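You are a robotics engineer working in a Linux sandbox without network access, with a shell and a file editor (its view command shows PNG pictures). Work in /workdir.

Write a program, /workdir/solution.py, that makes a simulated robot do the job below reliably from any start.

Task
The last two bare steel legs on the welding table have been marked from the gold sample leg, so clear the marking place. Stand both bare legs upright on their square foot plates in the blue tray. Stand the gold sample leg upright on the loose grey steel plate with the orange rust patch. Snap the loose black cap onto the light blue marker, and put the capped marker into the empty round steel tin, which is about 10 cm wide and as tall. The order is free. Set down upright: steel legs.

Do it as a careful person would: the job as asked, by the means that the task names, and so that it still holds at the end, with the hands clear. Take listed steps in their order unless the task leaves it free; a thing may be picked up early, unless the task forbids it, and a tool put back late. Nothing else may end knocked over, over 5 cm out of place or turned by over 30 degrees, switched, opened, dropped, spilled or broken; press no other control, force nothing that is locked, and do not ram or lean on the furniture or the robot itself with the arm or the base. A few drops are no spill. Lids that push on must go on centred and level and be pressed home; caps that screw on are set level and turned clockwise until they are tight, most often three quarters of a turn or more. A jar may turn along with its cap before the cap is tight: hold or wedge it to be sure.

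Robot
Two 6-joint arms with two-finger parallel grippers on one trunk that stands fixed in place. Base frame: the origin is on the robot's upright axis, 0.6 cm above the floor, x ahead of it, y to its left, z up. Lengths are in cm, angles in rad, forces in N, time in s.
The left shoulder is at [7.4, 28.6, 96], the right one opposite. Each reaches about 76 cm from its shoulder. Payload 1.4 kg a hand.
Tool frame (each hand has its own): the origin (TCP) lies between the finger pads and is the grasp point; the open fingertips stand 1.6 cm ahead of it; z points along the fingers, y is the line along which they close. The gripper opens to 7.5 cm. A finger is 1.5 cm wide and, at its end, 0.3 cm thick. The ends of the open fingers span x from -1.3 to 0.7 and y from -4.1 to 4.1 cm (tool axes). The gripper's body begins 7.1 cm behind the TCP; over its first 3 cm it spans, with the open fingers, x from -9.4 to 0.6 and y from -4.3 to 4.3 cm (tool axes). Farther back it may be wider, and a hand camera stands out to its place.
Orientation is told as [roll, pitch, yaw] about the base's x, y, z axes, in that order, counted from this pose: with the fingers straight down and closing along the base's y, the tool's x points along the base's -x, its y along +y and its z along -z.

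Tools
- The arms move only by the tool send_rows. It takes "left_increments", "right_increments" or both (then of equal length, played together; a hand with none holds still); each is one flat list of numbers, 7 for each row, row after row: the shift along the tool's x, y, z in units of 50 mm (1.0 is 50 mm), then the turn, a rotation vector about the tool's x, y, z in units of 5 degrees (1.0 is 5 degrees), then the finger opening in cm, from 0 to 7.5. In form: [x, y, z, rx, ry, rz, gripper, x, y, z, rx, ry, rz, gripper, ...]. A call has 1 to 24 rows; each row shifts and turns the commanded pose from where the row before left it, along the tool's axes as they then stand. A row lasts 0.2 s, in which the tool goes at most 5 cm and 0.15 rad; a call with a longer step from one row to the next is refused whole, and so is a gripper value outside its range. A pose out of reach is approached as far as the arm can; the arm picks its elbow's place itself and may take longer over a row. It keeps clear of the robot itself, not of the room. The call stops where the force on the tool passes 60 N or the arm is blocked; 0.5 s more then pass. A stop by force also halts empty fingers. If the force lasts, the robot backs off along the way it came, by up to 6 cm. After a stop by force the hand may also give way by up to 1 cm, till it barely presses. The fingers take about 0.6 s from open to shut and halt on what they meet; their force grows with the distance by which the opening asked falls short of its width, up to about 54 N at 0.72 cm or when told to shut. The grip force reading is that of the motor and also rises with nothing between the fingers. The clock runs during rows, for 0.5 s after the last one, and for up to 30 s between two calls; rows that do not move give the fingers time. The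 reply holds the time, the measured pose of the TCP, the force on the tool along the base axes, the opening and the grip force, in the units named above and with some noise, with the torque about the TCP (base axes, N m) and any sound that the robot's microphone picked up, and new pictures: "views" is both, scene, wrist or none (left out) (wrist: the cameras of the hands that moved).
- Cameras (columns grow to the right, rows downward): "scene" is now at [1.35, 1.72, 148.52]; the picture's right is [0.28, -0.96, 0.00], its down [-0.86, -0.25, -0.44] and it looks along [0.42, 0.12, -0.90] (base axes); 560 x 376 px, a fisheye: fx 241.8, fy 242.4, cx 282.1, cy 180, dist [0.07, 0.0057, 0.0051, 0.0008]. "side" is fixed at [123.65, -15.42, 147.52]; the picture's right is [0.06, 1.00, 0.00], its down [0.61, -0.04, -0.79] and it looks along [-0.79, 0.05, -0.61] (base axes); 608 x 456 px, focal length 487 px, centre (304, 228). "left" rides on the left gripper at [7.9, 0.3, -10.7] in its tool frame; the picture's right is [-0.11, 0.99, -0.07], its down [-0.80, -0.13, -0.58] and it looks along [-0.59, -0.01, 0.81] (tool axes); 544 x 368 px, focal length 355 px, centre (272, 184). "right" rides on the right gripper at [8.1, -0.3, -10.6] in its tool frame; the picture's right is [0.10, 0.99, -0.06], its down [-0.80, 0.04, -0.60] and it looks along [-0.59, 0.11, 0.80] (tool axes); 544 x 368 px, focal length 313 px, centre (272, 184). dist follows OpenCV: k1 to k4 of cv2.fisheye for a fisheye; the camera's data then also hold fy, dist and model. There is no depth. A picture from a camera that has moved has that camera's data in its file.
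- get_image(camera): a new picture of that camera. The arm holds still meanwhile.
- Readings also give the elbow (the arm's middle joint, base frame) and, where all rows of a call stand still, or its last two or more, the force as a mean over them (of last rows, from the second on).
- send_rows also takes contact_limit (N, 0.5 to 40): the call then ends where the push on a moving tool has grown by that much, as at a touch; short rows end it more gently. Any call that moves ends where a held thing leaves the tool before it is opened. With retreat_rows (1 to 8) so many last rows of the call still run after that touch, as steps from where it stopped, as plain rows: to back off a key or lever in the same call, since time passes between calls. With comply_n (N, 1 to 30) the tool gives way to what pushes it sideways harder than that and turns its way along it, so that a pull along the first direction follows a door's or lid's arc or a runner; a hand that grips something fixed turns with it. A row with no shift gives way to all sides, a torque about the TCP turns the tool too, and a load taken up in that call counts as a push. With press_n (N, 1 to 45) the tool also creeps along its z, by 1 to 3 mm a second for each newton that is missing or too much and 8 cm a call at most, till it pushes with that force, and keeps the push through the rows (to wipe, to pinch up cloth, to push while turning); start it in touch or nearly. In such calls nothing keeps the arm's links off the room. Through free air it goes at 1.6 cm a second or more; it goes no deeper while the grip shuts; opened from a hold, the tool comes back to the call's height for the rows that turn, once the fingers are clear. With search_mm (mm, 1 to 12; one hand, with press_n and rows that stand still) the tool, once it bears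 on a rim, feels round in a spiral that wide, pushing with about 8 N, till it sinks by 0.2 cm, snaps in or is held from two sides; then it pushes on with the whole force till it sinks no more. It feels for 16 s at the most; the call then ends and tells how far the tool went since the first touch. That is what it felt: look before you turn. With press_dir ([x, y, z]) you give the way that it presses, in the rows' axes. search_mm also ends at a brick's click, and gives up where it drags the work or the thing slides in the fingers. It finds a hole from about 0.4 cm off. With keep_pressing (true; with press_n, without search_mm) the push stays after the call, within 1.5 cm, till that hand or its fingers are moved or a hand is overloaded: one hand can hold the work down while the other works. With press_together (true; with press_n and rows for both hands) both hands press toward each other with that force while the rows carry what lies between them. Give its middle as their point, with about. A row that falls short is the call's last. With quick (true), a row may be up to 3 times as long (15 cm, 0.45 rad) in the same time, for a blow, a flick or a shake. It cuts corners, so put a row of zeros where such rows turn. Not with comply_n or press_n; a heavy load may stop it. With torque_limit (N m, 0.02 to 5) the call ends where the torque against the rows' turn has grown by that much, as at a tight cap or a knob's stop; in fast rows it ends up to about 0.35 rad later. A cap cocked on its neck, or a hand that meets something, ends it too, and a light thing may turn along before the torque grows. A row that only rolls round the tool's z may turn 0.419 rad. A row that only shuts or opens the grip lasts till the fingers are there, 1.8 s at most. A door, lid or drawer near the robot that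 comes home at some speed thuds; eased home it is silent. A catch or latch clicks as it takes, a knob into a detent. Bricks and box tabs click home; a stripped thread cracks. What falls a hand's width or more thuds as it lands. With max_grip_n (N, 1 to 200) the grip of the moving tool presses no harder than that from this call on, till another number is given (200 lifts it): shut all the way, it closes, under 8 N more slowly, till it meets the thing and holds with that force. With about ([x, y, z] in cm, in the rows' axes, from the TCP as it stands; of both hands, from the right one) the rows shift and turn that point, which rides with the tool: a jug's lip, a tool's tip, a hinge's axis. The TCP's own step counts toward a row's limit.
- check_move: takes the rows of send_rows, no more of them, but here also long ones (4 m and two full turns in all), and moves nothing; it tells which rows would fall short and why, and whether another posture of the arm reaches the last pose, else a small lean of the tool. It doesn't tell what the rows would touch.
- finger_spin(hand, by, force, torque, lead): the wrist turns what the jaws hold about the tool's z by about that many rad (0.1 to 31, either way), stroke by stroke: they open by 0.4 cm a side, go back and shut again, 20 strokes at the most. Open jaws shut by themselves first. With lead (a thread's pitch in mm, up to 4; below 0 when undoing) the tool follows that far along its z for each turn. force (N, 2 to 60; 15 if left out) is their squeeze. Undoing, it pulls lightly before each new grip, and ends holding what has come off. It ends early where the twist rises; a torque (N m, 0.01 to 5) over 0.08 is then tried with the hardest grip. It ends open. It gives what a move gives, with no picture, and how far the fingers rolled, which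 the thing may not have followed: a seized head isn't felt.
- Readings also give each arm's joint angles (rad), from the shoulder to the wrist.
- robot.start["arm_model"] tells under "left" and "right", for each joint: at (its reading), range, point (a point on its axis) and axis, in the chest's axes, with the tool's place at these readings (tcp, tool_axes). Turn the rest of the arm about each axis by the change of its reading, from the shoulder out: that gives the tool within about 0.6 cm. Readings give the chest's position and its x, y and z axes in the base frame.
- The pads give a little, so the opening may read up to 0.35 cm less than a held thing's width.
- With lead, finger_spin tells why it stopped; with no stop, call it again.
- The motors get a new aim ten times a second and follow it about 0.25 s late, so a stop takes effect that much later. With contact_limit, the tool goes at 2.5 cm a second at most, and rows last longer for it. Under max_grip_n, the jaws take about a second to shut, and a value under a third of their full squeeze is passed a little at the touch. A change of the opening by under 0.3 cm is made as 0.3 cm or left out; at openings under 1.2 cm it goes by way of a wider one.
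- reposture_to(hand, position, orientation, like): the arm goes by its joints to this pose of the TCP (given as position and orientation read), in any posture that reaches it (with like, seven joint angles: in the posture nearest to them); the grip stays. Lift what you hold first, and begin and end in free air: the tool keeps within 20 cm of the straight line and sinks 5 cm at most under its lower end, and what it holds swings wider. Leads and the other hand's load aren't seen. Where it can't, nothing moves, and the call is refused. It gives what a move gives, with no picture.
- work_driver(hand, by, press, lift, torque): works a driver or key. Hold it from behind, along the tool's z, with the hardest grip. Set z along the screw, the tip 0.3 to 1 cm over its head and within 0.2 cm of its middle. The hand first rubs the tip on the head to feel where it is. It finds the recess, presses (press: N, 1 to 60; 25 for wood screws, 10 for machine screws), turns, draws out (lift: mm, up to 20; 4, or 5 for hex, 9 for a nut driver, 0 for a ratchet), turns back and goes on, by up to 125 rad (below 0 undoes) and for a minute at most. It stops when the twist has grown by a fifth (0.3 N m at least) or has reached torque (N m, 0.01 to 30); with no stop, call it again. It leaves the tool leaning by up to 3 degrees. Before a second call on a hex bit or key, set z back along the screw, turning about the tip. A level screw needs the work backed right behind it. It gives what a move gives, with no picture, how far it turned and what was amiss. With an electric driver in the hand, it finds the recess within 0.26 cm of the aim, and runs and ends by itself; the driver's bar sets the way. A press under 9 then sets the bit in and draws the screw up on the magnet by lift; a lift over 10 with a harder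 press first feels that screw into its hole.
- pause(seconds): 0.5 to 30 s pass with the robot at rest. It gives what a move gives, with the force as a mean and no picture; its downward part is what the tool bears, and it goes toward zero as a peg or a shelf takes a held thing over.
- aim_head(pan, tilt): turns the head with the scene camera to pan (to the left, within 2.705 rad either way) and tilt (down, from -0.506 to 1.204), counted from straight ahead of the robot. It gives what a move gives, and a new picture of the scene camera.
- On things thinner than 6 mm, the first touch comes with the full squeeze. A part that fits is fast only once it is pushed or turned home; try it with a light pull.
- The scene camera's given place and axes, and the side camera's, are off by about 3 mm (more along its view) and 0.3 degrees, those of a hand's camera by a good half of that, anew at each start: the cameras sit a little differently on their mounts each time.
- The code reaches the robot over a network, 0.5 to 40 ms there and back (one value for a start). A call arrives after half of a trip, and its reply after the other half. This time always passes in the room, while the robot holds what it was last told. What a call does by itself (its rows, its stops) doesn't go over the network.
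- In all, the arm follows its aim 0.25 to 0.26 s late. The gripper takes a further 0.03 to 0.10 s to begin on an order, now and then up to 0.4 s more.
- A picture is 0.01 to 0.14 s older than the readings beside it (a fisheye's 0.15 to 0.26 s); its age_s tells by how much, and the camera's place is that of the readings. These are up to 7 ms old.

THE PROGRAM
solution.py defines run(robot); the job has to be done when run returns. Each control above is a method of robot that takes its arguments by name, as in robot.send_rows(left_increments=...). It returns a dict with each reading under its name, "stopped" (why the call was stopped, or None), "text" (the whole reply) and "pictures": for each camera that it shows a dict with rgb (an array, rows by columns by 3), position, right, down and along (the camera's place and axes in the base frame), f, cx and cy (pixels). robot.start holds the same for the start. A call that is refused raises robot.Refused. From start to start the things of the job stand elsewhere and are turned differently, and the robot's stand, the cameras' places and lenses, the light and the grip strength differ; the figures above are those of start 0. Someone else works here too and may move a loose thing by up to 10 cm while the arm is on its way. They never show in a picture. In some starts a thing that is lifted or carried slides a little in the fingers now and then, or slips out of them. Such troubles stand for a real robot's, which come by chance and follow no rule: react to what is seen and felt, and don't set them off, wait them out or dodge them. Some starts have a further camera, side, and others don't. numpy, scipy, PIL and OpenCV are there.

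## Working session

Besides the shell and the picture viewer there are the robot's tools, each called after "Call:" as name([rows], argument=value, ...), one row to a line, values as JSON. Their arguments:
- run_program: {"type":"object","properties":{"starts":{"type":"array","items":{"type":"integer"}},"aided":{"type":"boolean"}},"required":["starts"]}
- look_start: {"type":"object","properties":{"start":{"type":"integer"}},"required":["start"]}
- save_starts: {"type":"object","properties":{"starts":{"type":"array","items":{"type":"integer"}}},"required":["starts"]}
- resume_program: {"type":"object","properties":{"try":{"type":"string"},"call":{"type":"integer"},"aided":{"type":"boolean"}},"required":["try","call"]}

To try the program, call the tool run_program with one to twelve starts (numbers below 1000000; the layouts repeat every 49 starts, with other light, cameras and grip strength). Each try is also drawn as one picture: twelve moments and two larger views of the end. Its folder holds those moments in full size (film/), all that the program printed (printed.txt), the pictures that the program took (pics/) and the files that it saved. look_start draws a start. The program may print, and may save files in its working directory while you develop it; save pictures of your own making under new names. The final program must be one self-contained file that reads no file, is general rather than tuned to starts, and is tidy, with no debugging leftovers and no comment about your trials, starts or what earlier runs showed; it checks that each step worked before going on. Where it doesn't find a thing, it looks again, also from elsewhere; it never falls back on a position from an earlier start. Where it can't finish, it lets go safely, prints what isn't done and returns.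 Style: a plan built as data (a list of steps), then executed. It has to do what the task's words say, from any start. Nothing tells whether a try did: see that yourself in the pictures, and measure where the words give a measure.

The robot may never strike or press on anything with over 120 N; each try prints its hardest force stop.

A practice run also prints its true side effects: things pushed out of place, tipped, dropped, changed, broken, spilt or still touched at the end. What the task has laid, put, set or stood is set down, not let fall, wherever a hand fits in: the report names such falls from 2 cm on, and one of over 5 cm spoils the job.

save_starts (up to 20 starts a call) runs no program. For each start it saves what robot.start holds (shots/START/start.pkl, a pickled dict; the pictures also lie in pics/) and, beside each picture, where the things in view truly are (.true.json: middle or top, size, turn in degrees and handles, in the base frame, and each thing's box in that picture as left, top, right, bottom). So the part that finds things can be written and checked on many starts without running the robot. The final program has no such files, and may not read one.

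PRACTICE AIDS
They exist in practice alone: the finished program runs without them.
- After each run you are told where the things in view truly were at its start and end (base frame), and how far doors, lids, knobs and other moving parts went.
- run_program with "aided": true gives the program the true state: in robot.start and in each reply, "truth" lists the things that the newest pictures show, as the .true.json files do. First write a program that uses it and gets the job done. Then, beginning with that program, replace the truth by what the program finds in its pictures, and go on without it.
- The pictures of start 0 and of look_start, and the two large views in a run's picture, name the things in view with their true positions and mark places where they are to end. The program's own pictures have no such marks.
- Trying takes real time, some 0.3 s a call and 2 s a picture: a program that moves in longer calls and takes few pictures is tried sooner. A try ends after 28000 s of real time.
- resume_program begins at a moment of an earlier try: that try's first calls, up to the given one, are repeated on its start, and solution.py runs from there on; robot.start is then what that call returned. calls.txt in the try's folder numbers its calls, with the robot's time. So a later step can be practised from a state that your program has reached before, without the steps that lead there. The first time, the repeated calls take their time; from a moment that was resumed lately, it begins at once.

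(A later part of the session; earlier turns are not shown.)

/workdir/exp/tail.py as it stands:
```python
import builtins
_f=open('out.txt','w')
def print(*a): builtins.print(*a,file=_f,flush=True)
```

```bash
cd /workdir && cat src/40_arm.py src/50_scene.py
```

```text
# ---------------------------------------------------------------- the arms

STIFFNESS = np.array([8000.0, 8000, 8000, 1000, 1000, 1000])  # N cm per rad
FRICTION = np.array([5, 14, 9, 8, 8, 7]) / 1000  # rad by which a joint trails its command
JOINT_ERROR = (0.025, 0.035, 0.045, 0.055, 0.055, 0.05)
DRIFT = (0.15, 0.15, 0.15, 0.007, 0.007, 0.007)
OPEN = 7.5


class Setback(Exception):
    """Something didn't go as it should; the step is begun anew."""


class Link:
    """The robot, with its latest readings and the sounds heard so far."""

    def __init__(self, robot):
        self.robot, self.reading, self.sounds = robot, dict(robot.start), ""

    def call(self, name, **arguments):
        try:
            reply = getattr(self.robot, name)(**arguments)
        except self.robot.Refused as refusal:
            raise Setback(f"{name} was refused: {refusal}") from None
        self.reading.update(reply)
        self.sounds += str(reply.get("heard") or "")
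        return reply


class Arm:
    """One arm. Its poses are true ones: the readings corrected by what the cameras have shown.
    The soft joints are commanded ahead of the goal by their friction and by the force to put out."""

    def __init__(self, link, estimate, side):
        self.link, self.estimate, self.side = link, estimate, side
        self.kinematics = Kinematics(link.reading, side)
        self.command = read_pose(link.reading, side)
        self.camera = inv(self.command) @ told_pose(link.reading["pictures"][side])
        self.goal = self.seen_from = self.angles
        self.opening, self.held = OPEN, None
        self.lift, self.lift_point = 0.0, np.zeros(3)
        self.offsets, self.shift, self.drift = map(estimate.add, (JOINT_ERROR, [0.2] * 3, DRIFT))
        middle = hand_pose(self.kinematics.base + (44, 0, -16), 0, 0.3)
        angles = self.kinematics.angles(middle)
        estimate.impose(lambda state: (self.pose_at(angles, state) - middle)[..., :3, 3], 0.5)

    @property
    def angles(self):
        return self.kinematics.angles(read_pose(self.link.reading, self.side))

    @property
    def gap(self):
        return self.link.reading[self.side + "_finger_gap"]

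    @property
    def pose(self):
        return self.pose_at(self.angles, self.estimate.mean)

    @property
    def aim(self):
        return self.pose_at(self.goal, self.estimate.mean)

    def pose_at(self, angles, state):
        pose = self.kinematics.pose(angles + state[..., self.offsets])
        return shifted(pose, state[..., self.shift]) @ nudge(state[..., self.drift])

    def angles_for(self, poses):
        state = self.estimate.mean
        poses = shifted(poses @ inv(nudge(state[self.drift])), -state[self.shift])
        return self.kinematics.angles(poses) - state[self.offsets]

    def balls(self):
        return np.vstack([link_balls(self.kinematics, self.angles), carried(self.pose, hand_balls(self.gap))])

    def age(self):
        """Part of the readings' error changes with the posture."""
        self.estimate.fade(self.drift, DRIFT, 0.98 * np.exp(-norm(self.angles - self.seen_from)))
        self.seen_from = self.angles

    def give(self, angles):
        """How far each joint yields to a newton that hangs on the lift point."""
        return self.kinematics.torques(angles + self.estimate.mean[self.offsets], self.lift_point, UP) / STIFFNESS

    def send(self, angles, lifts=None):
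        angles = np.array(angles)
        lifts = self.lift if lifts is None else lifts[:, None]
        stations = [self.command, *self.kinematics.pose(angles + lifts * self.give(angles))]
        poses = np.vstack([straight(a, b, 4.4) for a, b in zip(stations, stations[1:])])
        for chunk in np.array_split(poses, (len(poses) + 23) // 24):
            steps = inv([self.command, *chunk[:-1]]) @ chunk
            rows = np.c_[steps[:, :3, 3] / 5, turn_vector(steps[:, :3, :3]) / np.radians(5),
                         np.full(len(steps), self.opening)]
            reply = self.link.call("send_rows", **{self.side + "_increments": rows.ravel().tolist()})
            self.command = chunk[-1]
            if reply["stopped"]:
                self.halt()
                raise Setback(f"the {self.side} arm was stopped: {reply['stopped']}")

    def halt(self):
        """Make the pose that the arm has got to its commanded one."""
        reading = self.link.reading
        self.command, self.goal = read_pose(reading, self.side), self.angles
        self.lift = max(self.lift, 0) * (self.gap > 0.6)
        self.link.call("reposture_to", hand=self.side, position=reading[self.side + "_position"],
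                       orientation=reading[self.side + "_orientation"])

    def follow(self, poses, lift=None):
        """Go through the poses, while the upward force put out changes evenly to lift."""
        commands, lead, previous = [], 0, self.angles
        for angles in self.angles_for(np.array(poses)):
            lead = np.clip(lead + (angles - previous) / 0.003, -1, 1)
            commands.append(angles + 0.85 * FRICTION * lead)
            previous = angles
        lift = self.lift if lift is None else lift
        lifts = np.r_[np.linspace(self.lift, lift, len(commands) + 1)[1:], [lift] * 3]
        self.goal, self.lift = previous, lift
        self.send(commands + [commands[-1]] * 2 + [self.goal], lifts)

    def move(self, pose, step=1.5, lift=None):
        self.follow(straight(self.aim, pose, step), lift)

    def settle(self, tolerance=0.1):
        """Jog the joints that friction has left short of the goal."""
        for push in (0.8, 0.9, 1.0, 1.1):
            distance, angle = apart(self.pose, self.aim)
            if max(distance, 12 * angle) < tolerance:
                break
            jog = self.goal + push * FRICTION * np.clip((self.goal - self.angles) / 0.0015, -1, 1)
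            self.send([jog, jog, self.goal])

    def weigh(self):
        """Match the force put out to the load, by how far the tool hangs below its aim."""
        for _ in range(2):
            self.settle(0.4)
            softness = self.aim[2, 3] - self.pose_at(self.goal - self.give(self.goal), self.estimate.mean)[2, 3]
            sag = self.aim[2, 3] - self.pose[2, 3]
            if abs(sag) < 0.25:
                break
            self.follow([self.aim] * 2, np.clip(self.lift + sag / softness, 2, 14))

    def fingers(self, opening):
        self.opening = opening
        self.send([self.goal] * 5)

    def touch(self, distance, doubt=1.5):
        """Go down by about this distance till something holds the tool up, and rest there; False if nothing does."""
        start, step = self.aim, 0.75 if self.lift else 0.4
        near = max(distance - 0.8, step)
        for sunk in [*np.arange(near - 3, 1, -3)[::-1], *np.arange(near, distance + doubt + 2 * step, step)]:
            self.move(shifted(start, -sunk * UP), 0.6)
            if self.pose[2, 3] - self.aim[2, 3] > 1.3 * step:
                self.move(shifted(start, (self.pose[2, 3] - start[2, 3]) * UP))
                return True
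        return False


# ---------------------------------------------------------------- the scene

TABLE_GUESS, TABLE_DOUBT = 72.0, 1.5
REACH = 91
FINGER_CORNERS = np.array([
    (0.9, -0.2, 1.9), (-1, -0.2, 1.9), (0.9, 0.6, 1.9), (1.2, 1.3, -2), (1.4, 3.4, -4.4), (1.4, 3.4, -6.6),
    (1.4, -0.15, -6.6), (-9.4, -0.2, -5.1), (-9.4, 3, -5.1), (-9.4, -0.2, -6.6)])
PALM_CORNERS = grid((-9.4, 0.8), (-4.6, 4.6), (-6.4, -9))
BALL_CORNERS = unit(grid(*[(-1, 0, 1)] * 3))


def best_first(trials):
    return sorted(trials, key=lambda trial: -trial[0])


class Thing:
    """A thing of the job. Its pose is kept from the table top, or from the hand that holds it."""

    def __init__(self, scene, name, kind):
        self.scene, self.name, self.kind = scene, name, kind
        self.slots, self.size = scene.estimate.add(np.ones(6)), scene.estimate.add([0.015])
        self.local = self.holder = self.grasp = None
        self.sure = False

    @property
    def known(self):
        return self.local is not None

    @property
    def pose(self):
        return self.pose_in(self.scene.estimate.mean)

    @property
    def place(self):
        return self.pose[:3, 3]

    @property
    def solids(self):
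        pose = self.pose
        return [solid.at(pose) for solid in self.kind.solids]

    def pose_in(self, state):
        if self.holder:
            parent = self.holder.pose_at(self.holder.angles, state)
        else:
            parent = frame((TABLE_GUESS + state[..., self.scene.height]) * UP)
        return parent @ self.local @ nudge(state[..., self.slots])

    def lose(self):
        if self.holder:
            self.holder.held = None
        self.local, self.holder, self.sure = None, None, False

    def rests(self, pose, doubt, support=0.0):
        """Note that the thing rests at about this place, on a support this high."""
        self.lose()
        self.local = flat(*pose[:2, 3], support + self.kind.rest, yaw_of(pose))
        self.scene.estimate.fade(self.slots, (doubt, doubt, 0.04, 0.004, 0.004, doubt / 8), 0)

    def held_by(self, arm, grasp):
        self.local, self.holder, self.grasp, arm.held = inv(self.kind.grip.grasps[grasp]), arm, grasp, self
        self.scene.estimate.fade(self.slots, np.zeros(6), 0)


@dataclass
class Match:
    """How a thing fits a picture, and the estimate that would follow from it."""
    thing: Thing
    local: np.ndarray
    mean: np.ndarray
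    covariance: np.ndarray
    shown: float = 0.0
    merit: float = 0.0

    @property
    def good(self):
        return self.merit > 0.42

    def believe(self):
        estimate = self.thing.scene.estimate
        self.thing.local, estimate.mean, estimate.covariance = self.local, self.mean.copy(), self.covariance.copy()


class Scene:
    """Where the things are, as the pictures have shown them."""

    def __init__(self, link, kinds):
        self.link, self.estimate = link, Estimate()
        self.height = self.estimate.add([TABLE_DOUBT])
        self.arms = {side: Arm(link, self.estimate, side) for side in SIDES}
        self.mounts = {side: self.estimate.add([0.15] * 3 + [0.003] * 3) for side in SIDES}
        self.mounts["scene"] = self.estimate.add([0.3, 0.3, 0.5] + [0.006] * 3)
        self.things = {name: Thing(self, name, kind) for name, kind in kinds.items()}

    @property
    def table(self):
        return TABLE_GUESS + self.estimate.mean[self.height[0]]

    def resting(self, but=()):
        return [thing for thing in self.things.values() if thing.known and not thing.holder and thing not in but]

    def solids(self, but=()):
        return TRUNK + [solid for thing in self.things.values() if thing.known and thing not in but
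                        for solid in thing.solids]

    def space(self, arm, opening, floor=-np.inf, but=()):
        """The free space for an arm, among the things and the other arm."""
        other, = (other for other in self.arms.values() if other is not arm)
        balls = np.vstack([link_balls(other.kinematics, other.angles), carried(other.pose, np.array([(-1, 0, -9, 12)]))])
        solids = self.solids(but) + [Solid(frame(ball[:3]), np.full(3, ball[3]), ball[3]) for ball in balls]
        return Space(arm.kinematics, self.estimate.mean[arm.offsets], solids, floor, opening)

    def felt_table(self, arm):
        """Take in that this arm's fingertips rest on the table."""
        angles, drop = arm.angles, fingertip_drop(hand_turns(arm.pose)[1])
        arm.age()
        self.estimate.impose(
            lambda state: arm.pose_at(angles, state)[..., 2, 3:] - drop - TABLE_GUESS - state[..., self.height], 0.15)

    def camera_pose(self, view, state):
        pose = view.told_pose @ nudge(state[..., self.mounts[view.camera]])
        if view.camera in SIDES:
            arm = self.arms[view.camera]
            angles = arm.angles
            pose = arm.pose_at(angles, state) @ inv(arm.kinematics.pose(angles)) @ pose
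        return pose

    def relative(self, view, thing, state):
        """From the thing's frame, at its true size, to the camera's."""
        sizing = 1 + state[..., None, thing.size] * (1, 1, 1, 0)
        return inv(self.camera_pose(view, state)) @ thing.pose_in(state) * sizing

    def view(self, camera):
        """A new picture, with the robot's own parts left out."""
        view = View(camera, self.link.call("get_image", camera=camera)["pictures"][camera])
        to_camera = inv(view.told_pose)
        for side, arm in self.arms.items():
            arm.age()
            balls = arm.balls()
            if side == camera:
                balls = balls[:6]
                finger = FINGER_CORNERS + (0, arm.gap / 2, 0)
                for corners in (finger, finger * (1, -1, 1), PALM_CORNERS):
                    view.cover(apply(to_camera @ read_pose(self.link.reading, side), corners))
            for ball in balls:
                view.cover(apply(to_camera, ball[:3] + min(ball[3], 5) * BALL_CORNERS))
        top = apply(to_camera, grid(range(0, 80, 2), range(-60, 40, 2), [self.table]))
        top = top[view.shows(top) & ~SHELF.at(to_camera).hides(top, np.zeros(3))]
        if len(top):
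            view.table_colour = np.median(sample(view.colour, view.pixels(top)), 0)
        return view

    def edges(self, view, thing, state):
        """The thing's edges that nothing else hides, and how many its whole outline has."""
        to_thing = inv(thing.pose_in(state))
        eye = (to_thing @ self.camera_pose(view, state))[:3, 3]
        outline = thing.kind.outline(eye)
        return unhidden(outline, [solid.at(to_thing) for solid in self.solids(but=[thing])], eye), len(outline)

    def align(self, view, things, state):
        """The likely state in which these things' outlines lie best on the picture's edges."""
        parts, directions = [], []
        for thing in things:
            edges, relative = self.edges(view, thing, state)[0], self.relative(view, thing, state)
            edges = edges[(abs(view.pixels(apply(relative, edges.mean(1))) - view.centre) < view.centre + 30).all(1)]
            if len(edges):
                parts.append((thing, edges.mean(1)))
                directions.extend(view.direction(apply(relative, edges)))
        if len(directions) < 8:
            return state

        def middles(states):
            return np.concatenate([apply(self.relative(view, thing, states), points) for thing, points in parts], -2)

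        return self.estimate.explore(state, lambda states: view.pixels(middles(states)),
                                     lambda states, sharp: view.response(middles(states), directions, sharp).sum(-1))

    def match(self, view, thing, state):
        """Fit one thing to the picture, beginning near this state."""
        match = Match(thing, thing.local, self.align(view, [thing], state), self.estimate.covariance)
        edges, whole = self.edges(view, thing, match.mean)
        middles = edges.mean(1)
        for reach in (3, 2, 1.5, 1.5):
            relative = self.relative(view, thing, match.mean)
            seen = apply(relative, edges)
            shown = view.shows(seen.mean(1)).sum()
            if shown < 8:
                return match
            normals, shifts, clear = view.trace(seen, reach)
            slopes = self.estimate.slopes(
                lambda states: view.pixels(apply(self.relative(view, thing, states), middles)), match.mean)
            noise = 0.4 + 0.04 * view.focal[0] / norm(seen.mean(1), axis=1)
            fitting = clear / (1 + (shifts / (reach * noise)) ** 4)
            weights = np.sqrt(fitting * min(1, 20 / shown)) / noise
            match.mean, match.covariance = self.estimate.weigh(
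                match.mean, (dot(slopes, normals) * weights).T, shifts * weights)
        support = fitting + view.response(seen.mean(1), view.direction(seen), True)
        match.shown = shown / whole
        match.merit = support.sum() / 2 / (shown + 3) + 0.06 * view.likeness(thing.kind, relative)
        return match

    def check(self, view):
        """Bring the estimate up to date with a picture; tells how each resting thing matches it."""
        for thing in self.resting():
            self.estimate.loosen(thing.slots, (0.08, 0.08, 0, 0, 0, 0.01))
        state = self.align(view, self.resting(), self.estimate.mean)
        matches = {thing: self.match(view, thing, state) for thing in self.resting()}
        for thing in sorted(matches, key=lambda thing: -matches[thing].merit * matches[thing].shown):
            if matches[thing].shown:
                matches[thing] = self.match(view, thing, state)
            if matches[thing].good:
                matches[thing].believe()
                state = self.estimate.mean
        return matches

    def guesses(self, view, thing, around, radius, rivals):
        """Scores and poses, best first, where the picture looks most like the thing, clear of the rivals."""
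        kind, camera = thing.kind, self.camera_pose(view, self.estimate.mean)
        step = 0.4 if view.camera in SIDES else 0.7
        places = grid(around[0] + span(radius, step), around[1] + span(radius, step), [self.table + kind.rest])
        reach = np.min([norm(places - arm.kinematics.base, axis=1) for arm in self.arms.values()], 0)
        places = places[(reach < REACH) & (norm((places - around)[:, :2], axis=1) < radius)]
        places = places[view.shows(apply(inv(camera), places)) & ~SHELF.hides(places, camera[:3, 3])]
        for rival in rivals:
            places = places[norm(places - rival.place, axis=1) > rival.kind.core + kind.core]
        first = replace(kind, cues=kind.cues[:1])
        likeness = [view.likeness(first, inv(camera) @ shifted(flat(0, 0, 0, yaw), places))
                    for yaw in np.arange(0, kind.period, 0.5)]
        places = places[np.max(likeness, 0) > 0.2]
        tiles, tile_of = np.unique(places // (17 * step), axis=0, return_inverse=True)
        rough = best_first(trial for tile in range(len(tiles)) for trial in best_first(
            view.scan(kind, camera, places[tile_of == tile], np.arange(0, kind.period, 0.3 * step), False))[:10])
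        shifts, turns = step * grid(span(1.2, 0.3), span(1.2, 0.3), [0]), step * span(0.2, 0.1)
        fine = [best_first(view.scan(kind, camera, pose[:3, 3] + shifts, yaw_of(pose) + turns, True))[0]
                for _, pose in rough[:80]]
        found = []
        for score, pose in best_first((score - 0.003 * norm(pose[:3, 3] - around), pose) for score, pose in fine):
            if all(norm((pose - better)[:3, 3]) > radius / 8 for _, better in found):
                found.append((score, pose))
        return found

    def seek(self, view, thing, around, radius, match=None):
        """Look for a better place for the thing than this match gives it; tells the best match."""
        before = Match(thing, thing.local, self.estimate.mean.copy(), self.estimate.covariance.copy())
        twins = [other for other in self.resting(but=[thing]) if other.kind.outline is thing.kind.outline]
        best, sure, least = before, thing.sure, max(0.46, match.merit + 0.03 if match else 0)
        for _, pose in self.guesses(view, thing, around, radius, twins)[:4]:
            if thing.known and thing.kind.period < 4:
                known = yaw_of(before.local if before.local is not None else pose)
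                pose = flat(*pose[:3, 3], known + wrap(yaw_of(pose) - known, thing.kind.period))
            thing.rests(pose, 1.0)
            trial = self.match(view, thing, self.estimate.mean)
            if trial.merit > least and trial.shown > 0.55:
                best, sure, least = trial, False, trial.merit
        best.believe()
        thing.sure = sure
        return match if match and best is before else best

    def update(self, camera, wanted=None):
        """Take a picture and follow the things in it, also where they have been moved."""
        view = self.view(camera)
        matches = self.check(view)
        for thing, match in matches.items():
            if thing is wanted or match.shown > 0.5 and match.merit < 0.4:
                matches[thing] = self.seek(view, thing, thing.place, 14, match)
        return matches
```

```bash
cd /workdir && cat src/60_plan.py src/70_look.py
```

```text
# ---------------------------------------------------------------- choosing grasps and places

LIFT = 3.0
CAP_ON_MARKER = flat(SEATED, 0, 0, np.pi)
FOOT_CORNERS = grid((-4.8, 4.8), (-4.8, 4.8), [0])


def backed(poses, distance=7.0):
    """The tool drawn back and up from a grasp."""
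    return shifted(poses, distance * unit(UP - poses[..., :3, 2]))


@dataclass
class Goals:
    """Poses that a thing may be given, with their costs; it comes down to them from the hover height."""
    poses: np.ndarray
    costs: np.ndarray
    hover: float = LIFT
    opening: float = None

    def __post_init__(self):
        usable = np.isfinite(self.costs)
        self.poses, self.costs = self.poses[usable], self.costs[usable]


def capping_way(twist):
    """The cap's poses in the frame of the lying marker: over and at the start, slid onto the
    nose, and swung up, turning by twist on the way, until the marker stands on its butt."""
    start, slid = (flat(x, 0, CAP_RADIUS - MARKER_RADIUS, np.pi) for x in (MARKER_HALF + CAP_HALF + 1.2, SEATED - 0.8))
    heel = np.array([-MARKER_HALF - 1.3, 0, -MARKER_RADIUS])
    swing = [frame(heel - (0.6 * np.sin(part * np.pi / 2), 0, 0),
                   turn(twist * part ** 2 * UP) @ turn((0, -part * np.pi / 2, 0))) @ frame(-heel) @ slid
             for part in np.linspace(0, 1, 25)]
    return np.array([shifted(start, 4 * UP), start, *swing])


CAPPING_WAYS = np.array([capping_way(twist) for twist in span(1.6, 0.4)])


def foot_gaps(first, second):
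    """The gap between the feet of two legs, for each pair of their poses."""
    def one_way(a, b):
        corners = apply(inv(a)[:, None] @ b, FOOT_CORNERS)[..., :2]
        return np.maximum(corners.min(-2), -corners.max(-2)).max(-1) - 4.8
    return np.maximum(one_way(first, second), one_way(second, first).T)


class Planner:
    """Weighs the ways to take and to leave things. Cost tables run over arm, grasp and pose."""

    def __init__(self, scene):
        self.scene, self.arms = scene, list(scene.arms.values())
        self.ground = np.zeros((0, 2), np.float32)

    def note_ground(self):
        """Between the places where things have been seen to stand, there is table."""
        self.ground = np.float32([*self.ground, *(thing.place[:2] for thing in self.scene.resting() if thing.sure)])

    def on_table(self, thing, step=4.0):
        hull = cv2.convexHull(self.ground)
        places = grid(*(np.arange(low, high, step) for low, high in zip(self.ground.min(0), self.ground.max(0))))
        places = places[[cv2.pointPolygonTest(hull, tuple(map(float, place)), True) > -1.5 for place in places]]
        poses = flat(*places.T[..., None], self.scene.table + thing.kind.rest, np.arange(0, 6.2, 0.3)).reshape(-1, 4, 4)
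        room = clearance(carried(poses, thing.kind.grip.balls), self.scene.solids(but=[thing]))
        return Goals(poses, pinch(room, 1.5, 4.5) + 0.03 * norm(poses[:, :3, 3] - thing.place, axis=1))

    def on_support(self, leg, support, poses, costs, hover):
        poses = support.pose @ poses
        room = clearance(carried(poses, leg.kind.grip.balls), self.scene.solids(but=[leg, support]))
        return Goals(poses, costs + pinch(room, 0.6, 3), hover, 5.0)

    def on_plate(self, leg, plate):
        x, y, yaw = grid(span(3, 1.5), span(1.2, 1.2), np.arange(24) * np.pi / 12).T
        poses = flat(x, y, PLATE_TOP, yaw)
        overhang = (abs(apply(poses, FOOT_CORNERS)[..., :2]) - (7.5, 5.5)).max((1, 2))
        return self.on_support(leg, plate, poses, 5 * (overhang + 0.7) + 0.5 * abs(x), LIFT)

    def in_tray(self, leg, tray):
        x, y, yaw = grid((-7.5, -6, -3, 0, 3, 6, 7.5), (-5.4, -3, 0, 3, 5.4), np.arange(24) * np.pi / 12).T
        poses = flat(x, y, TRAY_FLOOR, yaw)
        margin = ((13.5, 10.5) - abs(apply(poses, FOOT_CORNERS)[..., :2])).min((1, 2))
        return self.on_support(leg, tray, poses, 1.5 * pinch(margin, 0.2, 2.4), 6.0)

    def sharing_tray(self, leg, tray, next_leg):
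        """Places in the tray, each dearer by the best place that it leaves for the next leg."""
        goals, later = self.in_tray(leg, tray), self.in_tray(next_leg, tray)
        leaving = self.leaving(next_leg, later)
        taking = self.taking(next_leg)
        costs = (leaving + np.minimum(taking, next_leg.kind.grip.costs + 4)[..., None]).min((0, 1))
        left = (costs + pinch(foot_gaps(goals.poses, later.poses), 0.9, 3)).min(1)
        return replace(goals, costs=goals.costs + np.minimum(left, 30) - min(left.min(), 30))

    def in_tin(self, tin):
        """The capped marker standing aslant on the tin's floor, on either end."""
        yaw, slope, flipped = grid(np.arange(0, 6.2, 0.26), (1.05, 1.2, 1.35), (0, 1)).T
        from_end = flat(np.where(flipped, CAPPED_END, MARKER_HALF), 0, 0, np.pi * flipped)
        foot = frame((-2.2, 0, TIN_FLOOR + 0.8), turn(np.outer(-slope, (0, 1, 0))))
        return Goals(tin.pose @ flat(0, 0, 0, yaw) @ foot @ from_end, 4 * (slope - 1.05), TIN_HEIGHT + 1, 3.0)

    def strain(self, arm, thing, grasps, goals):
        """The cost, by grasp and goal, of having the hand there and of coming and going."""
        tools = (goals.poses @ grasps[:, None]).reshape(-1, 4, 4)
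        ways = np.stack([tools, backed(tools), shifted(tools, goals.hover * UP)], 1)
        space = self.scene.space(arm, goals.opening or thing.kind.grip.opening, but=[thing])
        return space.strain(ways).reshape(len(grasps), -1) + goals.costs

    def leaving(self, thing, goals, grasps=None):
        grasps = thing.kind.grip.grasps if grasps is None else grasps
        return np.array([self.strain(arm, thing, grasps, goals) for arm in self.arms])

    def taking(self, thing):
        if thing.holder:
            costs = np.full((len(self.arms), len(thing.kind.grip.grasps)), np.inf)
            costs[self.arms.index(thing.holder), thing.grasp] = 0
            return costs
        return self.leaving(thing, Goals(thing.pose[None], np.zeros(1)))[..., 0] + thing.kind.grip.costs

    def capping(self, cap, marker, lanes, usable):
        """The cost, by arm, usable grasp, way and pose of the lying marker, of putting the cap on."""
        costs = np.full(usable.shape + (len(CAPPING_WAYS), len(lanes)), np.inf)
        stations = (lanes[:, None] @ CAPPING_WAYS[:, None, [-1, 0, 1, 2, 8, 14, 20]]).reshape(-1, 7, 4, 4)
        for arm, grasp in np.argwhere(usable):
            space = self.scene.space(self.arms[arm], 2 * CAP_RADIUS, but=[cap, marker])
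            reach = norm(stations[:, 0, :2, 3] - space.kinematics.base[:2], axis=1)
            costs[arm, grasp].flat = space.strain(stations @ cap.kind.grip.grasps[grasp]) + 0.03 * reach
        pushed = carried(lanes @ frame((-2.5, 0, 0)), marker.kind.grip.balls)
        return costs + pinch(clearance(pushed, self.scene.solids(but=[cap, marker])), 0.5, 2.5)

    def after_capping(self, cap, tin):
        """The cost, by arm and grasp on the cap, of going on into the tin, if need be with a new grasp."""
        return np.minimum(self.leaving(cap, self.in_tin(tin), CAP_ON_MARKER @ cap.kind.grip.grasps).min(-1), 5)

    def lanes(self, marker, cap, tin):
        """Where the marker may lie for capping; where it lies now comes first."""
        spots = self.on_table(marker, 3.0)
        poses = np.vstack([[marker.pose], spots.poses])
        rest = np.minimum(self.taking(cap), cap.kind.grip.costs + 7) + self.after_capping(cap, tin)
        costs = (self.capping(cap, marker, poses, rest < 10).min(2) + rest[..., None]).min((0, 1))
        return costs[0], Goals(spots.poses, spots.costs + costs[1:])

    def choose(self, thing, finish):
        """Arm and grasp for taking the thing, given what it costs to finish with each. Where it is
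        better set down and taken anew on the way, the places for that come third."""
        taking = self.taking(thing)
        costs, stop = taking + finish, None
        least = taking.min() + (finish + thing.kind.grip.costs).min() + 2.5
        if costs.min() > least:
            spots = self.on_table(thing, 6.0)
            between = self.leaving(thing, replace(spots, costs=0 * spots.costs))
            onward = (between + (finish + thing.kind.grip.costs)[..., None]).min((0, 1)) + spots.costs + 2.5
            relayed = taking + (between + onward).min(-1, initial=np.inf)
            if relayed.min() < costs.min():
                costs, stop = relayed, replace(spots, costs=onward)
        arm, grasp = cheapest(costs, f"way to handle the {thing.name}")
        return self.arms[arm], grasp, stop


def cheapest(costs, what):
    if not np.isfinite(costs).any():
        raise Setback(f"there is no {what}")
    return np.unravel_index(costs.argmin(), costs.shape)


# ---------------------------------------------------------------- going and looking

PARK = {"left": 2.2, "right": -2.2}
SIGHT = unit(np.array([0, -0.24, 1]))
OVER_ALL = LEG_HEIGHT + 1


class Worker:
    """Moves the hands about, looks for things, and takes them up and sets them down."""

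    def __init__(self, robot, kinds):
        self.link = Link(robot)
        self.scene = Scene(self.link, kinds)
        self.planner = Planner(self.scene)
        self.arms = self.planner.arms

    def travel(self, arm, goal):
        thing = arm.held
        floor = self.scene.table + (0 if len(self.planner.ground) else OVER_ALL)
        space = self.scene.space(arm, max(arm.gap, arm.opening), floor, but=[thing])
        heavy = bool(thing and thing.kind.grip.weight)
        if thing:
            space.load = carried(thing.local, thing.kind.grip.balls)
        for gap in (1.8, 1.0) if thing else (5.0, 2.5, 1.0):
            poses = space.route(arm.aim, goal, gap, level=heavy)
            if poses is not None:
                return arm.follow(poses)
        raise Setback(f"there is no free way for the {arm.side} arm")

    def park(self, but=None):
        for arm in self.arms:
            azimuth = PARK[arm.side]
            pose = hand_pose(arm.kinematics.base + (26 * np.cos(azimuth), 26 * np.sin(azimuth), 5), azimuth, 0.25)
            if arm is not but and apart(arm.aim, pose)[0] > 5:
                self.travel(arm, pose)

    def go(self, arm, goal):
        self.park(but=arm)
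        self.travel(arm, goal)

    def viewpoints(self, arm, target, shunned):
        """Tool poses, high over all things, from which the hand's camera faces the target; with their costs."""
        heading, tilt, height = grid(np.arange(0, 6.2, 0.15), np.arange(-0.3, 0.9, 0.1), (4.5, 8)).T
        poses = hand_pose(np.outer(self.scene.table + OVER_ALL + height, UP), heading, tilt)
        cameras = poses @ arm.camera
        rays = cameras[:, :3, :3] @ SIGHT
        distances = (target[2] - cameras[:, 2, 3]) / rays[:, 2]
        eyes = target - distances[:, None] * rays
        poses = shifted(poses, eyes - cameras[:, :3, 3])
        costs = self.scene.space(arm, OPEN, self.scene.table + OVER_ALL - 2).strain(poses[:, None])
        costs += 0.12 * distances + 0.25 * norm(arm.kinematics.angles(poses) - arm.goal, axis=1)
        blinds = self.scene.solids(but=[thing for thing in self.scene.resting() if norm(thing.place - target) < 4])
        for point in target + ring(3, 3, 0, 6):
            costs += 0.7 * np.any([solid.hides(eyes, point) for solid in blinds], 0)
        for eye in shunned:
            costs += 4 * np.exp(-(norm(eyes - eye, axis=1) / 14) ** 2)
        return poses, costs

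    def look_at(self, target, shunned=(), arms=None):
        """Bring a hand's camera to bear on the target, away from the shunned viewpoints; tells which arm."""
        arms = arms or self.arms
        poses, costs = map(np.array, zip(*(self.viewpoints(arm, target, shunned) for arm in arms)))
        choice = cheapest(costs, "place to look from")
        arm = arms[choice[0]]
        arm.opening = OPEN
        self.go(arm, poses[choice])
        return arm

    def confirm(self, thing, arms=None):
        """Whether a hand's camera shows the whole thing at or near its supposed place."""
        shunned = []
        for attempt in range(4):
            arm = self.look_at(thing.place, shunned, arms)
            before = thing.place
            match = self.scene.update(arm.side, thing)[thing]
            stayed = norm(thing.place - before) < 2.5
            thing.sure = bool(match.merit > 0.44 and match.shown > 0.65 and stayed)
            if thing.sure or attempt and match.merit < 0.38:
                break
            shunned.append((arm.pose @ arm.camera)[:3, 3])
        return thing.sure

    def middle(self):
        places = [thing.place for thing in self.scene.resting()]
        return np.mean(places or [(50, 0, self.scene.table)], 0)

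    def spot(self, view, thing):
        """Poses, best first, where the head's picture seems to show the thing."""
        guesses = self.scene.guesses(view, thing, self.middle(), 70, self.scene.resting(but=[thing]))
        return [pose for score, pose in guesses[:3] if score > 0.2]

    def locate(self, thing):
        """Get a close look at the thing: where it was, where the head sees it, or wherever a hand does."""
        self.free_hands()
        if thing.known and self.confirm(thing):
            return
        start = thing.place if thing.known else 0.5 * self.middle()
        thing.lose()
        self.park()
        for pose in self.spot(self.scene.view("scene"), thing):
            thing.rests(pose, 1.0)
            if self.confirm(thing):
                return
            thing.lose()
        places = self.middle() + grid(span(45, 15), span(45, 15), [0])
        for place in sorted(places[SHELF.distance(places + 8 * UP) > 1], key=lambda place: norm((place - start)[:2]))[:14]:
            with suppress(Setback):
                view = self.scene.view(self.look_at(place).side)
                self.scene.check(view)
                if self.scene.seek(view, thing, place, 22).good and self.confirm(thing):
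                    return
            thing.lose()
        raise Setback(f"the {thing.name} is nowhere to be seen")

    def survey(self):
        """Find all the things with the head, and make sure of each with a hand's camera."""
        self.park()
        self.link.call("aim_head", pan=0.0, tilt=0.95)
        view, things = self.scene.view("scene"), list(self.scene.things.values())
        for thing in things:
            for pose in [] if thing.known else self.spot(view, thing)[:1]:
                thing.rests(pose, 1.0)
        self.scene.check(view)
        for arm in self.arms:
            with suppress(Setback):
                self.scene.check(self.scene.view(self.look_at(self.middle(), arms=[arm]).side))
        for thing in sorted(things, key=lambda thing: not thing.known):
            if not thing.sure:
                self.locate(thing)
        self.planner.note_ground()

    def recheck(self, arm, thing, cameras, must_see=True):
        """Refine the thing's place from where the arm stands; a setback if it is no longer there."""
        before = thing.pose
        for camera in cameras:
            match = self.scene.update(camera)[thing]
            distance, angle = apart(before, thing.pose)
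            if distance > 2.5 or angle > 0.3 and thing.kind.period > 1:
                raise Setback(f"the {thing.name} has moved")
            if match.good:
                return
            must_see = must_see or match.shown > 0.6 and match.merit < 0.33
        if must_see:
            thing.sure = False
            raise Setback(f"the {thing.name} isn't seen in its place")

    def take(self, arm, thing, grasp):
        grip = thing.kind.grip
        arm.opening = grip.opening
        self.go(arm, backed(thing.pose @ grip.grasps[grasp]))
        self.recheck(arm, thing, (arm.side, "scene"))
        goal = thing.pose @ grip.grasps[grasp]
        arm.move(backed(goal, 5))
        arm.move(goal if grip.weight else shifted(goal, 0.8 * UP), 1)
        arm.settle()
        if not grip.weight and arm.touch(0.8):
            self.scene.felt_table(arm)
        arm.fingers(0)
        if not 0.8 < arm.gap < 2.5:
            self.let_go(arm, grip.opening)
            raise Setback(f"the fingers missed the {thing.name}")
        thing.held_by(arm, grasp)
        arm.lift_point = apply(thing.local, [grip.balance])[0]
        arm.follow([arm.aim] * 3, grip.weight)
        arm.move(shifted(arm.aim, LIFT * UP), 0.7)
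        if grip.weight:
            arm.weigh()

    def let_go(self, arm, opening):
        arm.follow([arm.aim] * 3, 0.0)
        arm.fingers(opening)
        arm.move(backed(arm.aim), 1)

    def put(self, arm, goals, support=None):
        """Set the held thing down at the best of the goals, which go with the support if that has shifted."""
        thing = arm.held
        grasp = inv(thing.local)
        pose = goals.poses[cheapest(self.planner.strain(arm, thing, grasp[None], goals)[0], f"place for the {thing.name}")]
        self.go(arm, shifted(pose @ grasp, goals.hover * UP))
        if support:
            before = support.pose
            self.recheck(arm, support, (arm.side, "scene"), must_see=False)
            pose = support.pose @ inv(before) @ pose
        hover = shifted(pose @ grasp, goals.hover * UP)
        arm.move(hover)
        arm.settle(0.2)
        landed = arm.touch(goals.hover)
        if not landed or thing.place[2] > pose[2, 3] + 2:
            arm.move(hover)
            if support:
                support.sure = False
            raise Setback(f"the {thing.name} didn't come down where it should")
        pose = thing.pose
        thing.rests(pose, 0.7, support.kind.floor if support else 0)
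        self.let_go(arm, goals.opening or thing.kind.grip.opening)

    def free_hands(self):
        for arm in self.arms:
            if arm.held:
                self.put(arm, self.planner.on_table(arm.held))

    def fetch(self, thing, finish):
        """Get the thing into a hand, with a grasp that suits what is to come; tells the arm."""
        for _ in range(4):
            if not thing.holder:
                self.locate(thing)
            arm, grasp, stop = self.planner.choose(thing, finish())
            if not thing.holder:
                self.take(arm, thing, grasp)
            if not stop:
                return arm
            self.put(arm, stop)
        raise Setback(f"no fitting grasp was got on the {thing.name}")

    def bring(self, thing, goals, support=None):
        """Put the thing at one of the goals; these are worked out anew as the scene changes."""
        if support and not (support.sure and thing.holder):
            self.locate(support)
        arm = self.fetch(thing, lambda: self.planner.leaving(thing, goals()).min(-1, initial=np.inf))
        self.put(arm, goals(), support)

    def recover(self):
        """After a setback: note what has left the fingers, and draw the hands back."""
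        for arm in self.arms:
            if arm.held and arm.gap < 0.6:
                arm.held.rests(arm.held.pose, 1.5)
                arm.move(backed(arm.aim, 3), lift=0.0)
```

```bash
cd /workdir && cat src/80_job.py dev/tail.py dev/sub.py dev/o.sh
```

```text
# ---------------------------------------------------------------- the job

THINGS = {"blue tray": TRAY, "marker": MARKER, "gold leg": GOLD_LEG, "first bare leg": BARE_LEG,
          "second bare leg": BARE_LEG, "rusty plate": PLATE, "tin": TIN, "cap": CAP}
PRESS_FORCES = range(3, 49, 3)


class Job(Worker):
    def __init__(self, robot):
        super().__init__(robot, THINGS)
        self.tray, self.marker, self.gold, *self.bare, self.plate, self.tin, self.cap = self.scene.things.values()
        self.stowed = False

    def surveyed(self):
        return len(self.planner.ground) > 0

    def stands_on(self, leg, support):
        """Whether the leg was last seen upright and within the support's edges."""
        if not (leg.sure and support.known) or leg.holder:
            return False
        corners = apply(inv(support.pose) @ leg.pose, FOOT_CORNERS)
        return bool((abs(corners[:, :2]) < ((15.3, 12.3) if support is self.tray else (9.7, 7.7))).all())

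    def stand(self, leg, support):
        def goals():
            if support is self.plate:
                return self.planner.on_plate(leg, support)
            other, = (other for other in self.bare if other is not leg)
            if not other.known or self.stands_on(other, support):
                return self.planner.in_tray(leg, support)
            return self.planner.sharing_tray(leg, support, other)

        self.bring(leg, goals, support)
        self.locate(leg)

    def capped(self):
        return self.marker.kind is CAPPED_MARKER

    def cap_marker(self):
        """Slide the cap onto the nose of the lying marker, stand the marker up by it, and press."""
        marker, cap, planner = self.marker, self.cap, self.planner
        self.locate(cap)
        self.locate(marker)
        if not getattr(self, "o", 0) and abs(wrap(yaw_of(cap.pose) - yaw_of(marker.pose))) > 1.57:
            cap.rests(cap.pose @ flat(0, 0, 0, np.pi), 0.3)
        self.o = 1
        as_it_lies, lanes = planner.lanes(marker, cap, self.tin)
        if as_it_lies > lanes.costs.min(initial=99) + 2.5:
            self.bring(marker, lambda: lanes)
            self.locate(marker)

        def capping():
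            return planner.capping(cap, marker, marker.pose[None], np.ones((2, len(cap.kind.grip.grasps)), bool))[..., 0]

        arm = self.fetch(cap, lambda: capping().min(-1) + planner.after_capping(cap, self.tin))
        way = CAPPING_WAYS[cheapest(capping()[self.arms.index(arm), cap.grasp], "way to put the cap on")] @ inv(cap.local)
        self.go(arm, marker.pose @ way[0])
        self.recheck(arm, marker, (arm.side, "scene"))
        arm.move(shifted(marker.pose @ way[1], 0.8 * UP), 0.7)
        arm.settle()
        if not arm.touch(0.8):
            raise Setback("the table wasn't felt")
        way = marker.pose @ way
        way = shifted(way, (arm.pose[2, 3] + 0.08 - way[1, 2, 3]) * UP)
        arm.move(way[1])
        arm.settle(0.07)
        arm.move(way[2], 0.25)
        arm.follow(way[3:])
        self.press(arm, way)

    def press(self, arm, way):
        """Press the cap down on the standing marker till it snaps."""
        arm.lift_point = self.cap.local[:3, 3]
        upright, self.link.sounds = arm.aim, ""
        for force in PRESS_FORCES:
            astray = arm.pose[:3, 3] - upright[:3, 3]
            if "snap" in self.link.sounds or norm(astray[:2]) > 2.5 or astray[2] < -1.5 - 0.05 * force:
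                break
            arm.follow([shifted(upright, min(astray[2], 0) * UP)] * 2, -force)
        arm.follow(np.array([blend(arm.aim, upright, part) for part in np.linspace(0, 1, 10)]), 0.0)
        if "snap" not in self.link.sounds:
            arm.follow(way[:2:-1])
            arm.move(way[1], 0.7)
            arm.move(way[0])
            raise Setback("the cap didn't snap on")
        grasp = self.cap.grasp
        self.cap.lose()
        self.marker.kind = CAPPED_MARKER
        self.marker.held_by(arm, grasp)
        arm.move(shifted(arm.aim, 2 * UP), 0.7)

    def in_tin(self):
        return self.stowed

    def stow_marker(self):
        self.bring(self.marker, lambda: self.planner.in_tin(self.tin), self.tin)
        self.marker.lose()
        self.locate(self.tin)
        self.stowed = True


@dataclass
class Step:
    name: str
    do: object
    done: object
    arguments: tuple = ()


def plan(job):
    first, second = job.bare
    return [Step("find the things", job.survey, job.surveyed),
            Step("stand the first bare leg in the tray", job.stand, job.stands_on, (first, job.tray)),
            Step("stand the second bare leg in the tray", job.stand, job.stands_on, (second, job.tray)),
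            Step("snap the cap onto the marker", job.cap_marker, job.capped),
            Step("put the capped marker into the tin", job.stow_marker, job.in_tin),
            Step("stand the gold leg on the rusty plate", job.stand, job.stands_on, (job.gold, job.plate))]


def run(robot):
    job = Job(robot)
    steps = plan(job)
    for step in steps:
        for _ in range(4):
            if step.done(*step.arguments):
                break
            try:
                job.recover()
                step.do(*step.arguments)
            except Setback as setback:
                print(f"{step.name}: {setback}")
        if not step.done(*step.arguments):
            break
    undone = [step.name for step in steps if not step.done(*step.arguments)]
    print("Not done: " + "; ".join(undone) if undone else "All steps are done.")


# ================================================================ development only
import builtins,pickle,time,traceback
np.set_printoptions(precision=2,suppress=True,linewidth=200)
_f=open('out.txt','w');_T={};_L=[];_S={'n':0,'t':0,'v':0}
def dbg(*a): builtins.print('[%d %.0f]'%(_S['n'],_S['t']),*a,file=_f,flush=True)
def print(*a): builtins.print('[%d]'%_S['n'],*a);dbg('PRINT',*a)
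_call=Link.call
def call(s,name,**k):
    r=_call(s,name,**k);_S['n']+=1;_S['t']=s.reading['time']
    for t in r.get('truth') or []:
        if 'centre' in t or 'top' in t: _T[t['name']]={'tilt':0,'centre':t.get('top'),**t,'n':_S['n']}
    _L.append((name,k,r))
    if r.get('heard'): dbg('HEARD',r['heard'])
    if r.get('stopped'): dbg('STOP',r['text'])
    return r
Link.call=call
def terr(t):
    N={'blue tray':['blue steel tray'],'gold leg':['gold sample leg'],'tin':['quench tin'],'cap':['marker cap']}.get(t.name,['fresh steel leg','marked steel leg'] if 'bare' in t.name else [t.name])
    C=[_T[n] for n in N if n in _T]
    if not C or not t.known: return ''
    c=min(C,key=lambda c:norm(t.place[:2]-c['centre'][:2]));y=np.radians(c['yaw'])+('marker' in c['name'])*np.pi/2
    return ' e%.1f/%d'%(norm(t.place[:2]-c['centre'][:2]),np.degrees(wrap(yaw_of(t.pose)-y,t.kind.period if t.name!='cap' else 2*np.pi)))+('t%d'%c['tilt'] if c['tilt'] not in(0,90) else '')
def sn(t): return t.name.split()[0 if 'leg' in t.name else -1]
_view=Scene.view
def view(s,camera):
    v=_view(s,camera);v.rgb=s.link.reading['pictures'][camera]['rgb'];v.n=_S['n'];_S['view']=v;return v
Scene.view=view
def draw(s,v,M,tag):
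    dbg(tag,v.camera,'z%.1f'%s.table,' | '.join('%s %d%% %.2f%s%s'%(sn(t),100*m.shown,m.merit,'' if m.good else '!!',terr(t)) for t,m in M.items() if m.shown))
    im=np.ascontiguousarray(np.asarray(v.rgb,np.uint8)[...,::-1]);im[v.free<.5]=im[v.free<.5]*.8+np.float32([25,0,25])
    for t in s.things.values():
        if not t.known: continue
        col=(255,255,0) if t not in M else (0,255,0) if M[t].good else (0,0,255)
        for q in v.pixels(apply(s.relative(v,t,s.estimate.mean),s.edges(v,t,s.estimate.mean)[0])):
            q=q*.5+q.mean(0)*.5
            if abs(q).max()<2000: cv2.line(im,*[tuple(x) for x in np.round(q*16).astype(int)],col,1,cv2.LINE_AA,4)
    cv2.imwrite('v%03d_%s.jpg'%(v.n,v.camera),im)
_check=Scene.check
def check(s,v):
    M=_check(s,v);draw(s,v,M,'check');v.M=M;return M
Scene.check=check
_seek=Scene.seek
def seek(s,v,t,around,radius,match=None):
    p=t.pose if t.known else None;m=_seek(s,v,t,around,radius,match)
    if m is not match and m.good: dbg('  seek moved',t.name,'by',np.array(apart(p,t.pose)) if p is not None else '','to',t.place);draw(s,v,{**getattr(v,'M',{}),t:m},'  seek')
    return m
Scene.seek=seek
def short(x): return x.name if isinstance(x,Thing) else x.side if isinstance(x,Arm) else str(x) if isinstance(x,(int,float,np.integer,bool)) else ''
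def traced(cls,name,after=False):
    f=getattr(cls,name)
    def g(s,*a,**k):
        if not after: dbg('>',name,*map(short,a))
        r=f(s,*a,**k)
        if after: dbg('   ',s.side,name,*map(short,a),'->',r,'at',s.pose[:3,3],'htl',np.array(hand_turns(s.pose)),'err',(s.pose-s.aim)[:3,3],'lift %.1f gap %.2f'%(s.lift,s.gap))
        return r
    setattr(cls,name,g)
for n in ('take','put','locate'): traced(Worker,n)
for n in ('stand','cap_marker','press','stow_marker'): traced(Job,n)
for n in ('touch','fingers','weigh','settle'): traced(Arm,n,True)
_follow=Arm.follow
def follow(s,poses,lift=None):
    _follow(s,poses,lift)
    if lift is not None and lift<0: dbg('    press',lift,s.pose[:3,3],(s.pose-s.aim)[:3,3],(1000*(s.angles-s.goal)).round(),s.link.reading[s.side+'_force'],s.gap)
Arm.follow=follow
def tell(job,tag):
    if _T and 'side' in job.link.robot.start['pictures']:
        job.link.call('get_image',camera='side');a,b=_T['marker'],_T['marker cap']
        dbg('    TRUE',tag,a['centre'],a['tilt'],b['centre'],b['tilt'],'dist %.2f'%norm(np.subtract(a['centre'],b['centre'])))
_press=Job.press
def press(s,arm,*a):
    tell(s,'before');draw(s.scene,s.scene.view(arm.side),{},'pic');_press(s,arm,*a);tell(s,'after')
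Job.press=press
_run=run
def run(robot):
    t0=time.process_time();_L.append(('start',{},robot.start))
    try: _run(robot)
    except Exception: dbg(traceback.format_exc());raise
    finally: pickle.dump(_L,open('log.pkl','wb'));dbg('cpu %.0f'%(time.process_time()-t0))
def quick(robot):
    _L.append(('start',{},robot.start))
    job=Job(robot)
    for t in robot.start.get('truth') or []:
        if 'centre' in t: _T[t['name']]=t
    job.park();job.link.call("aim_head", pan=0.0, tilt=0.95);job.link.call("get_image",camera="scene")
    N={'blue tray':'blue steel tray','gold leg':'gold sample leg','tin':'quench tin','cap':'marker cap','first bare leg':'fresh steel leg','second bare leg':'marked steel leg'}
    sc=job.scene
    for n,t in sc.things.items():
        c=_T[N.get(n,n)];t.rests(flat(*c['centre'],np.radians(c['yaw'])+('marker' in c['name'])*np.pi/2),.3);t.sure=True
    z=_T['marker']['centre'][2]-.65
    sc.estimate.impose(lambda s:s[...,sc.height]+72-z,.2);sc.check(sc.view('scene'));job.planner.note_ground();job.o=1
    return job
def experiment(f):
    global _run
    _run=lambda robot:f(quick(robot))
def sub(f,a,b):
    f='/workdir/'+f;s=open(f).read();assert s.count(a)==1,(f,a,s.count(a));open(f,'w').write(s.replace(a,b))
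def method(f,name,new):
    """replace a def (any indent) by new text"""
    import re
    f='/workdir/'+f;L=open(f).read().split('\n')
    idx=[i for i,l in enumerate(L) if re.match(r'\s*(def|class) %s\b'%name,l)];assert len(idx)==1,(name,idx)
    i=idx[0];ind=len(L[i])-len(L[i].lstrip());j=i+1
    while j<len(L) and (not L[j].strip() or len(L[j])-len(L[j].lstrip())>ind): j+=1
    while not L[j-1].strip(): j-=1
    if not new.strip(): j+=1
    open(f,'w').write('\n'.join(L[:i]+(new.strip('\n').split('\n') if new.strip() else [])+L[j:]))
#!/bin/sh
# o.sh run from to [width]
awk -v a=$2 -v b=$3 '{n=substr($1,2)+0; if(n>=a&&n<=b)print}' /workdir/runs/$1/out.txt | grep -v "${SKIP:-settle}" | cut -c1-${4:-170}
```

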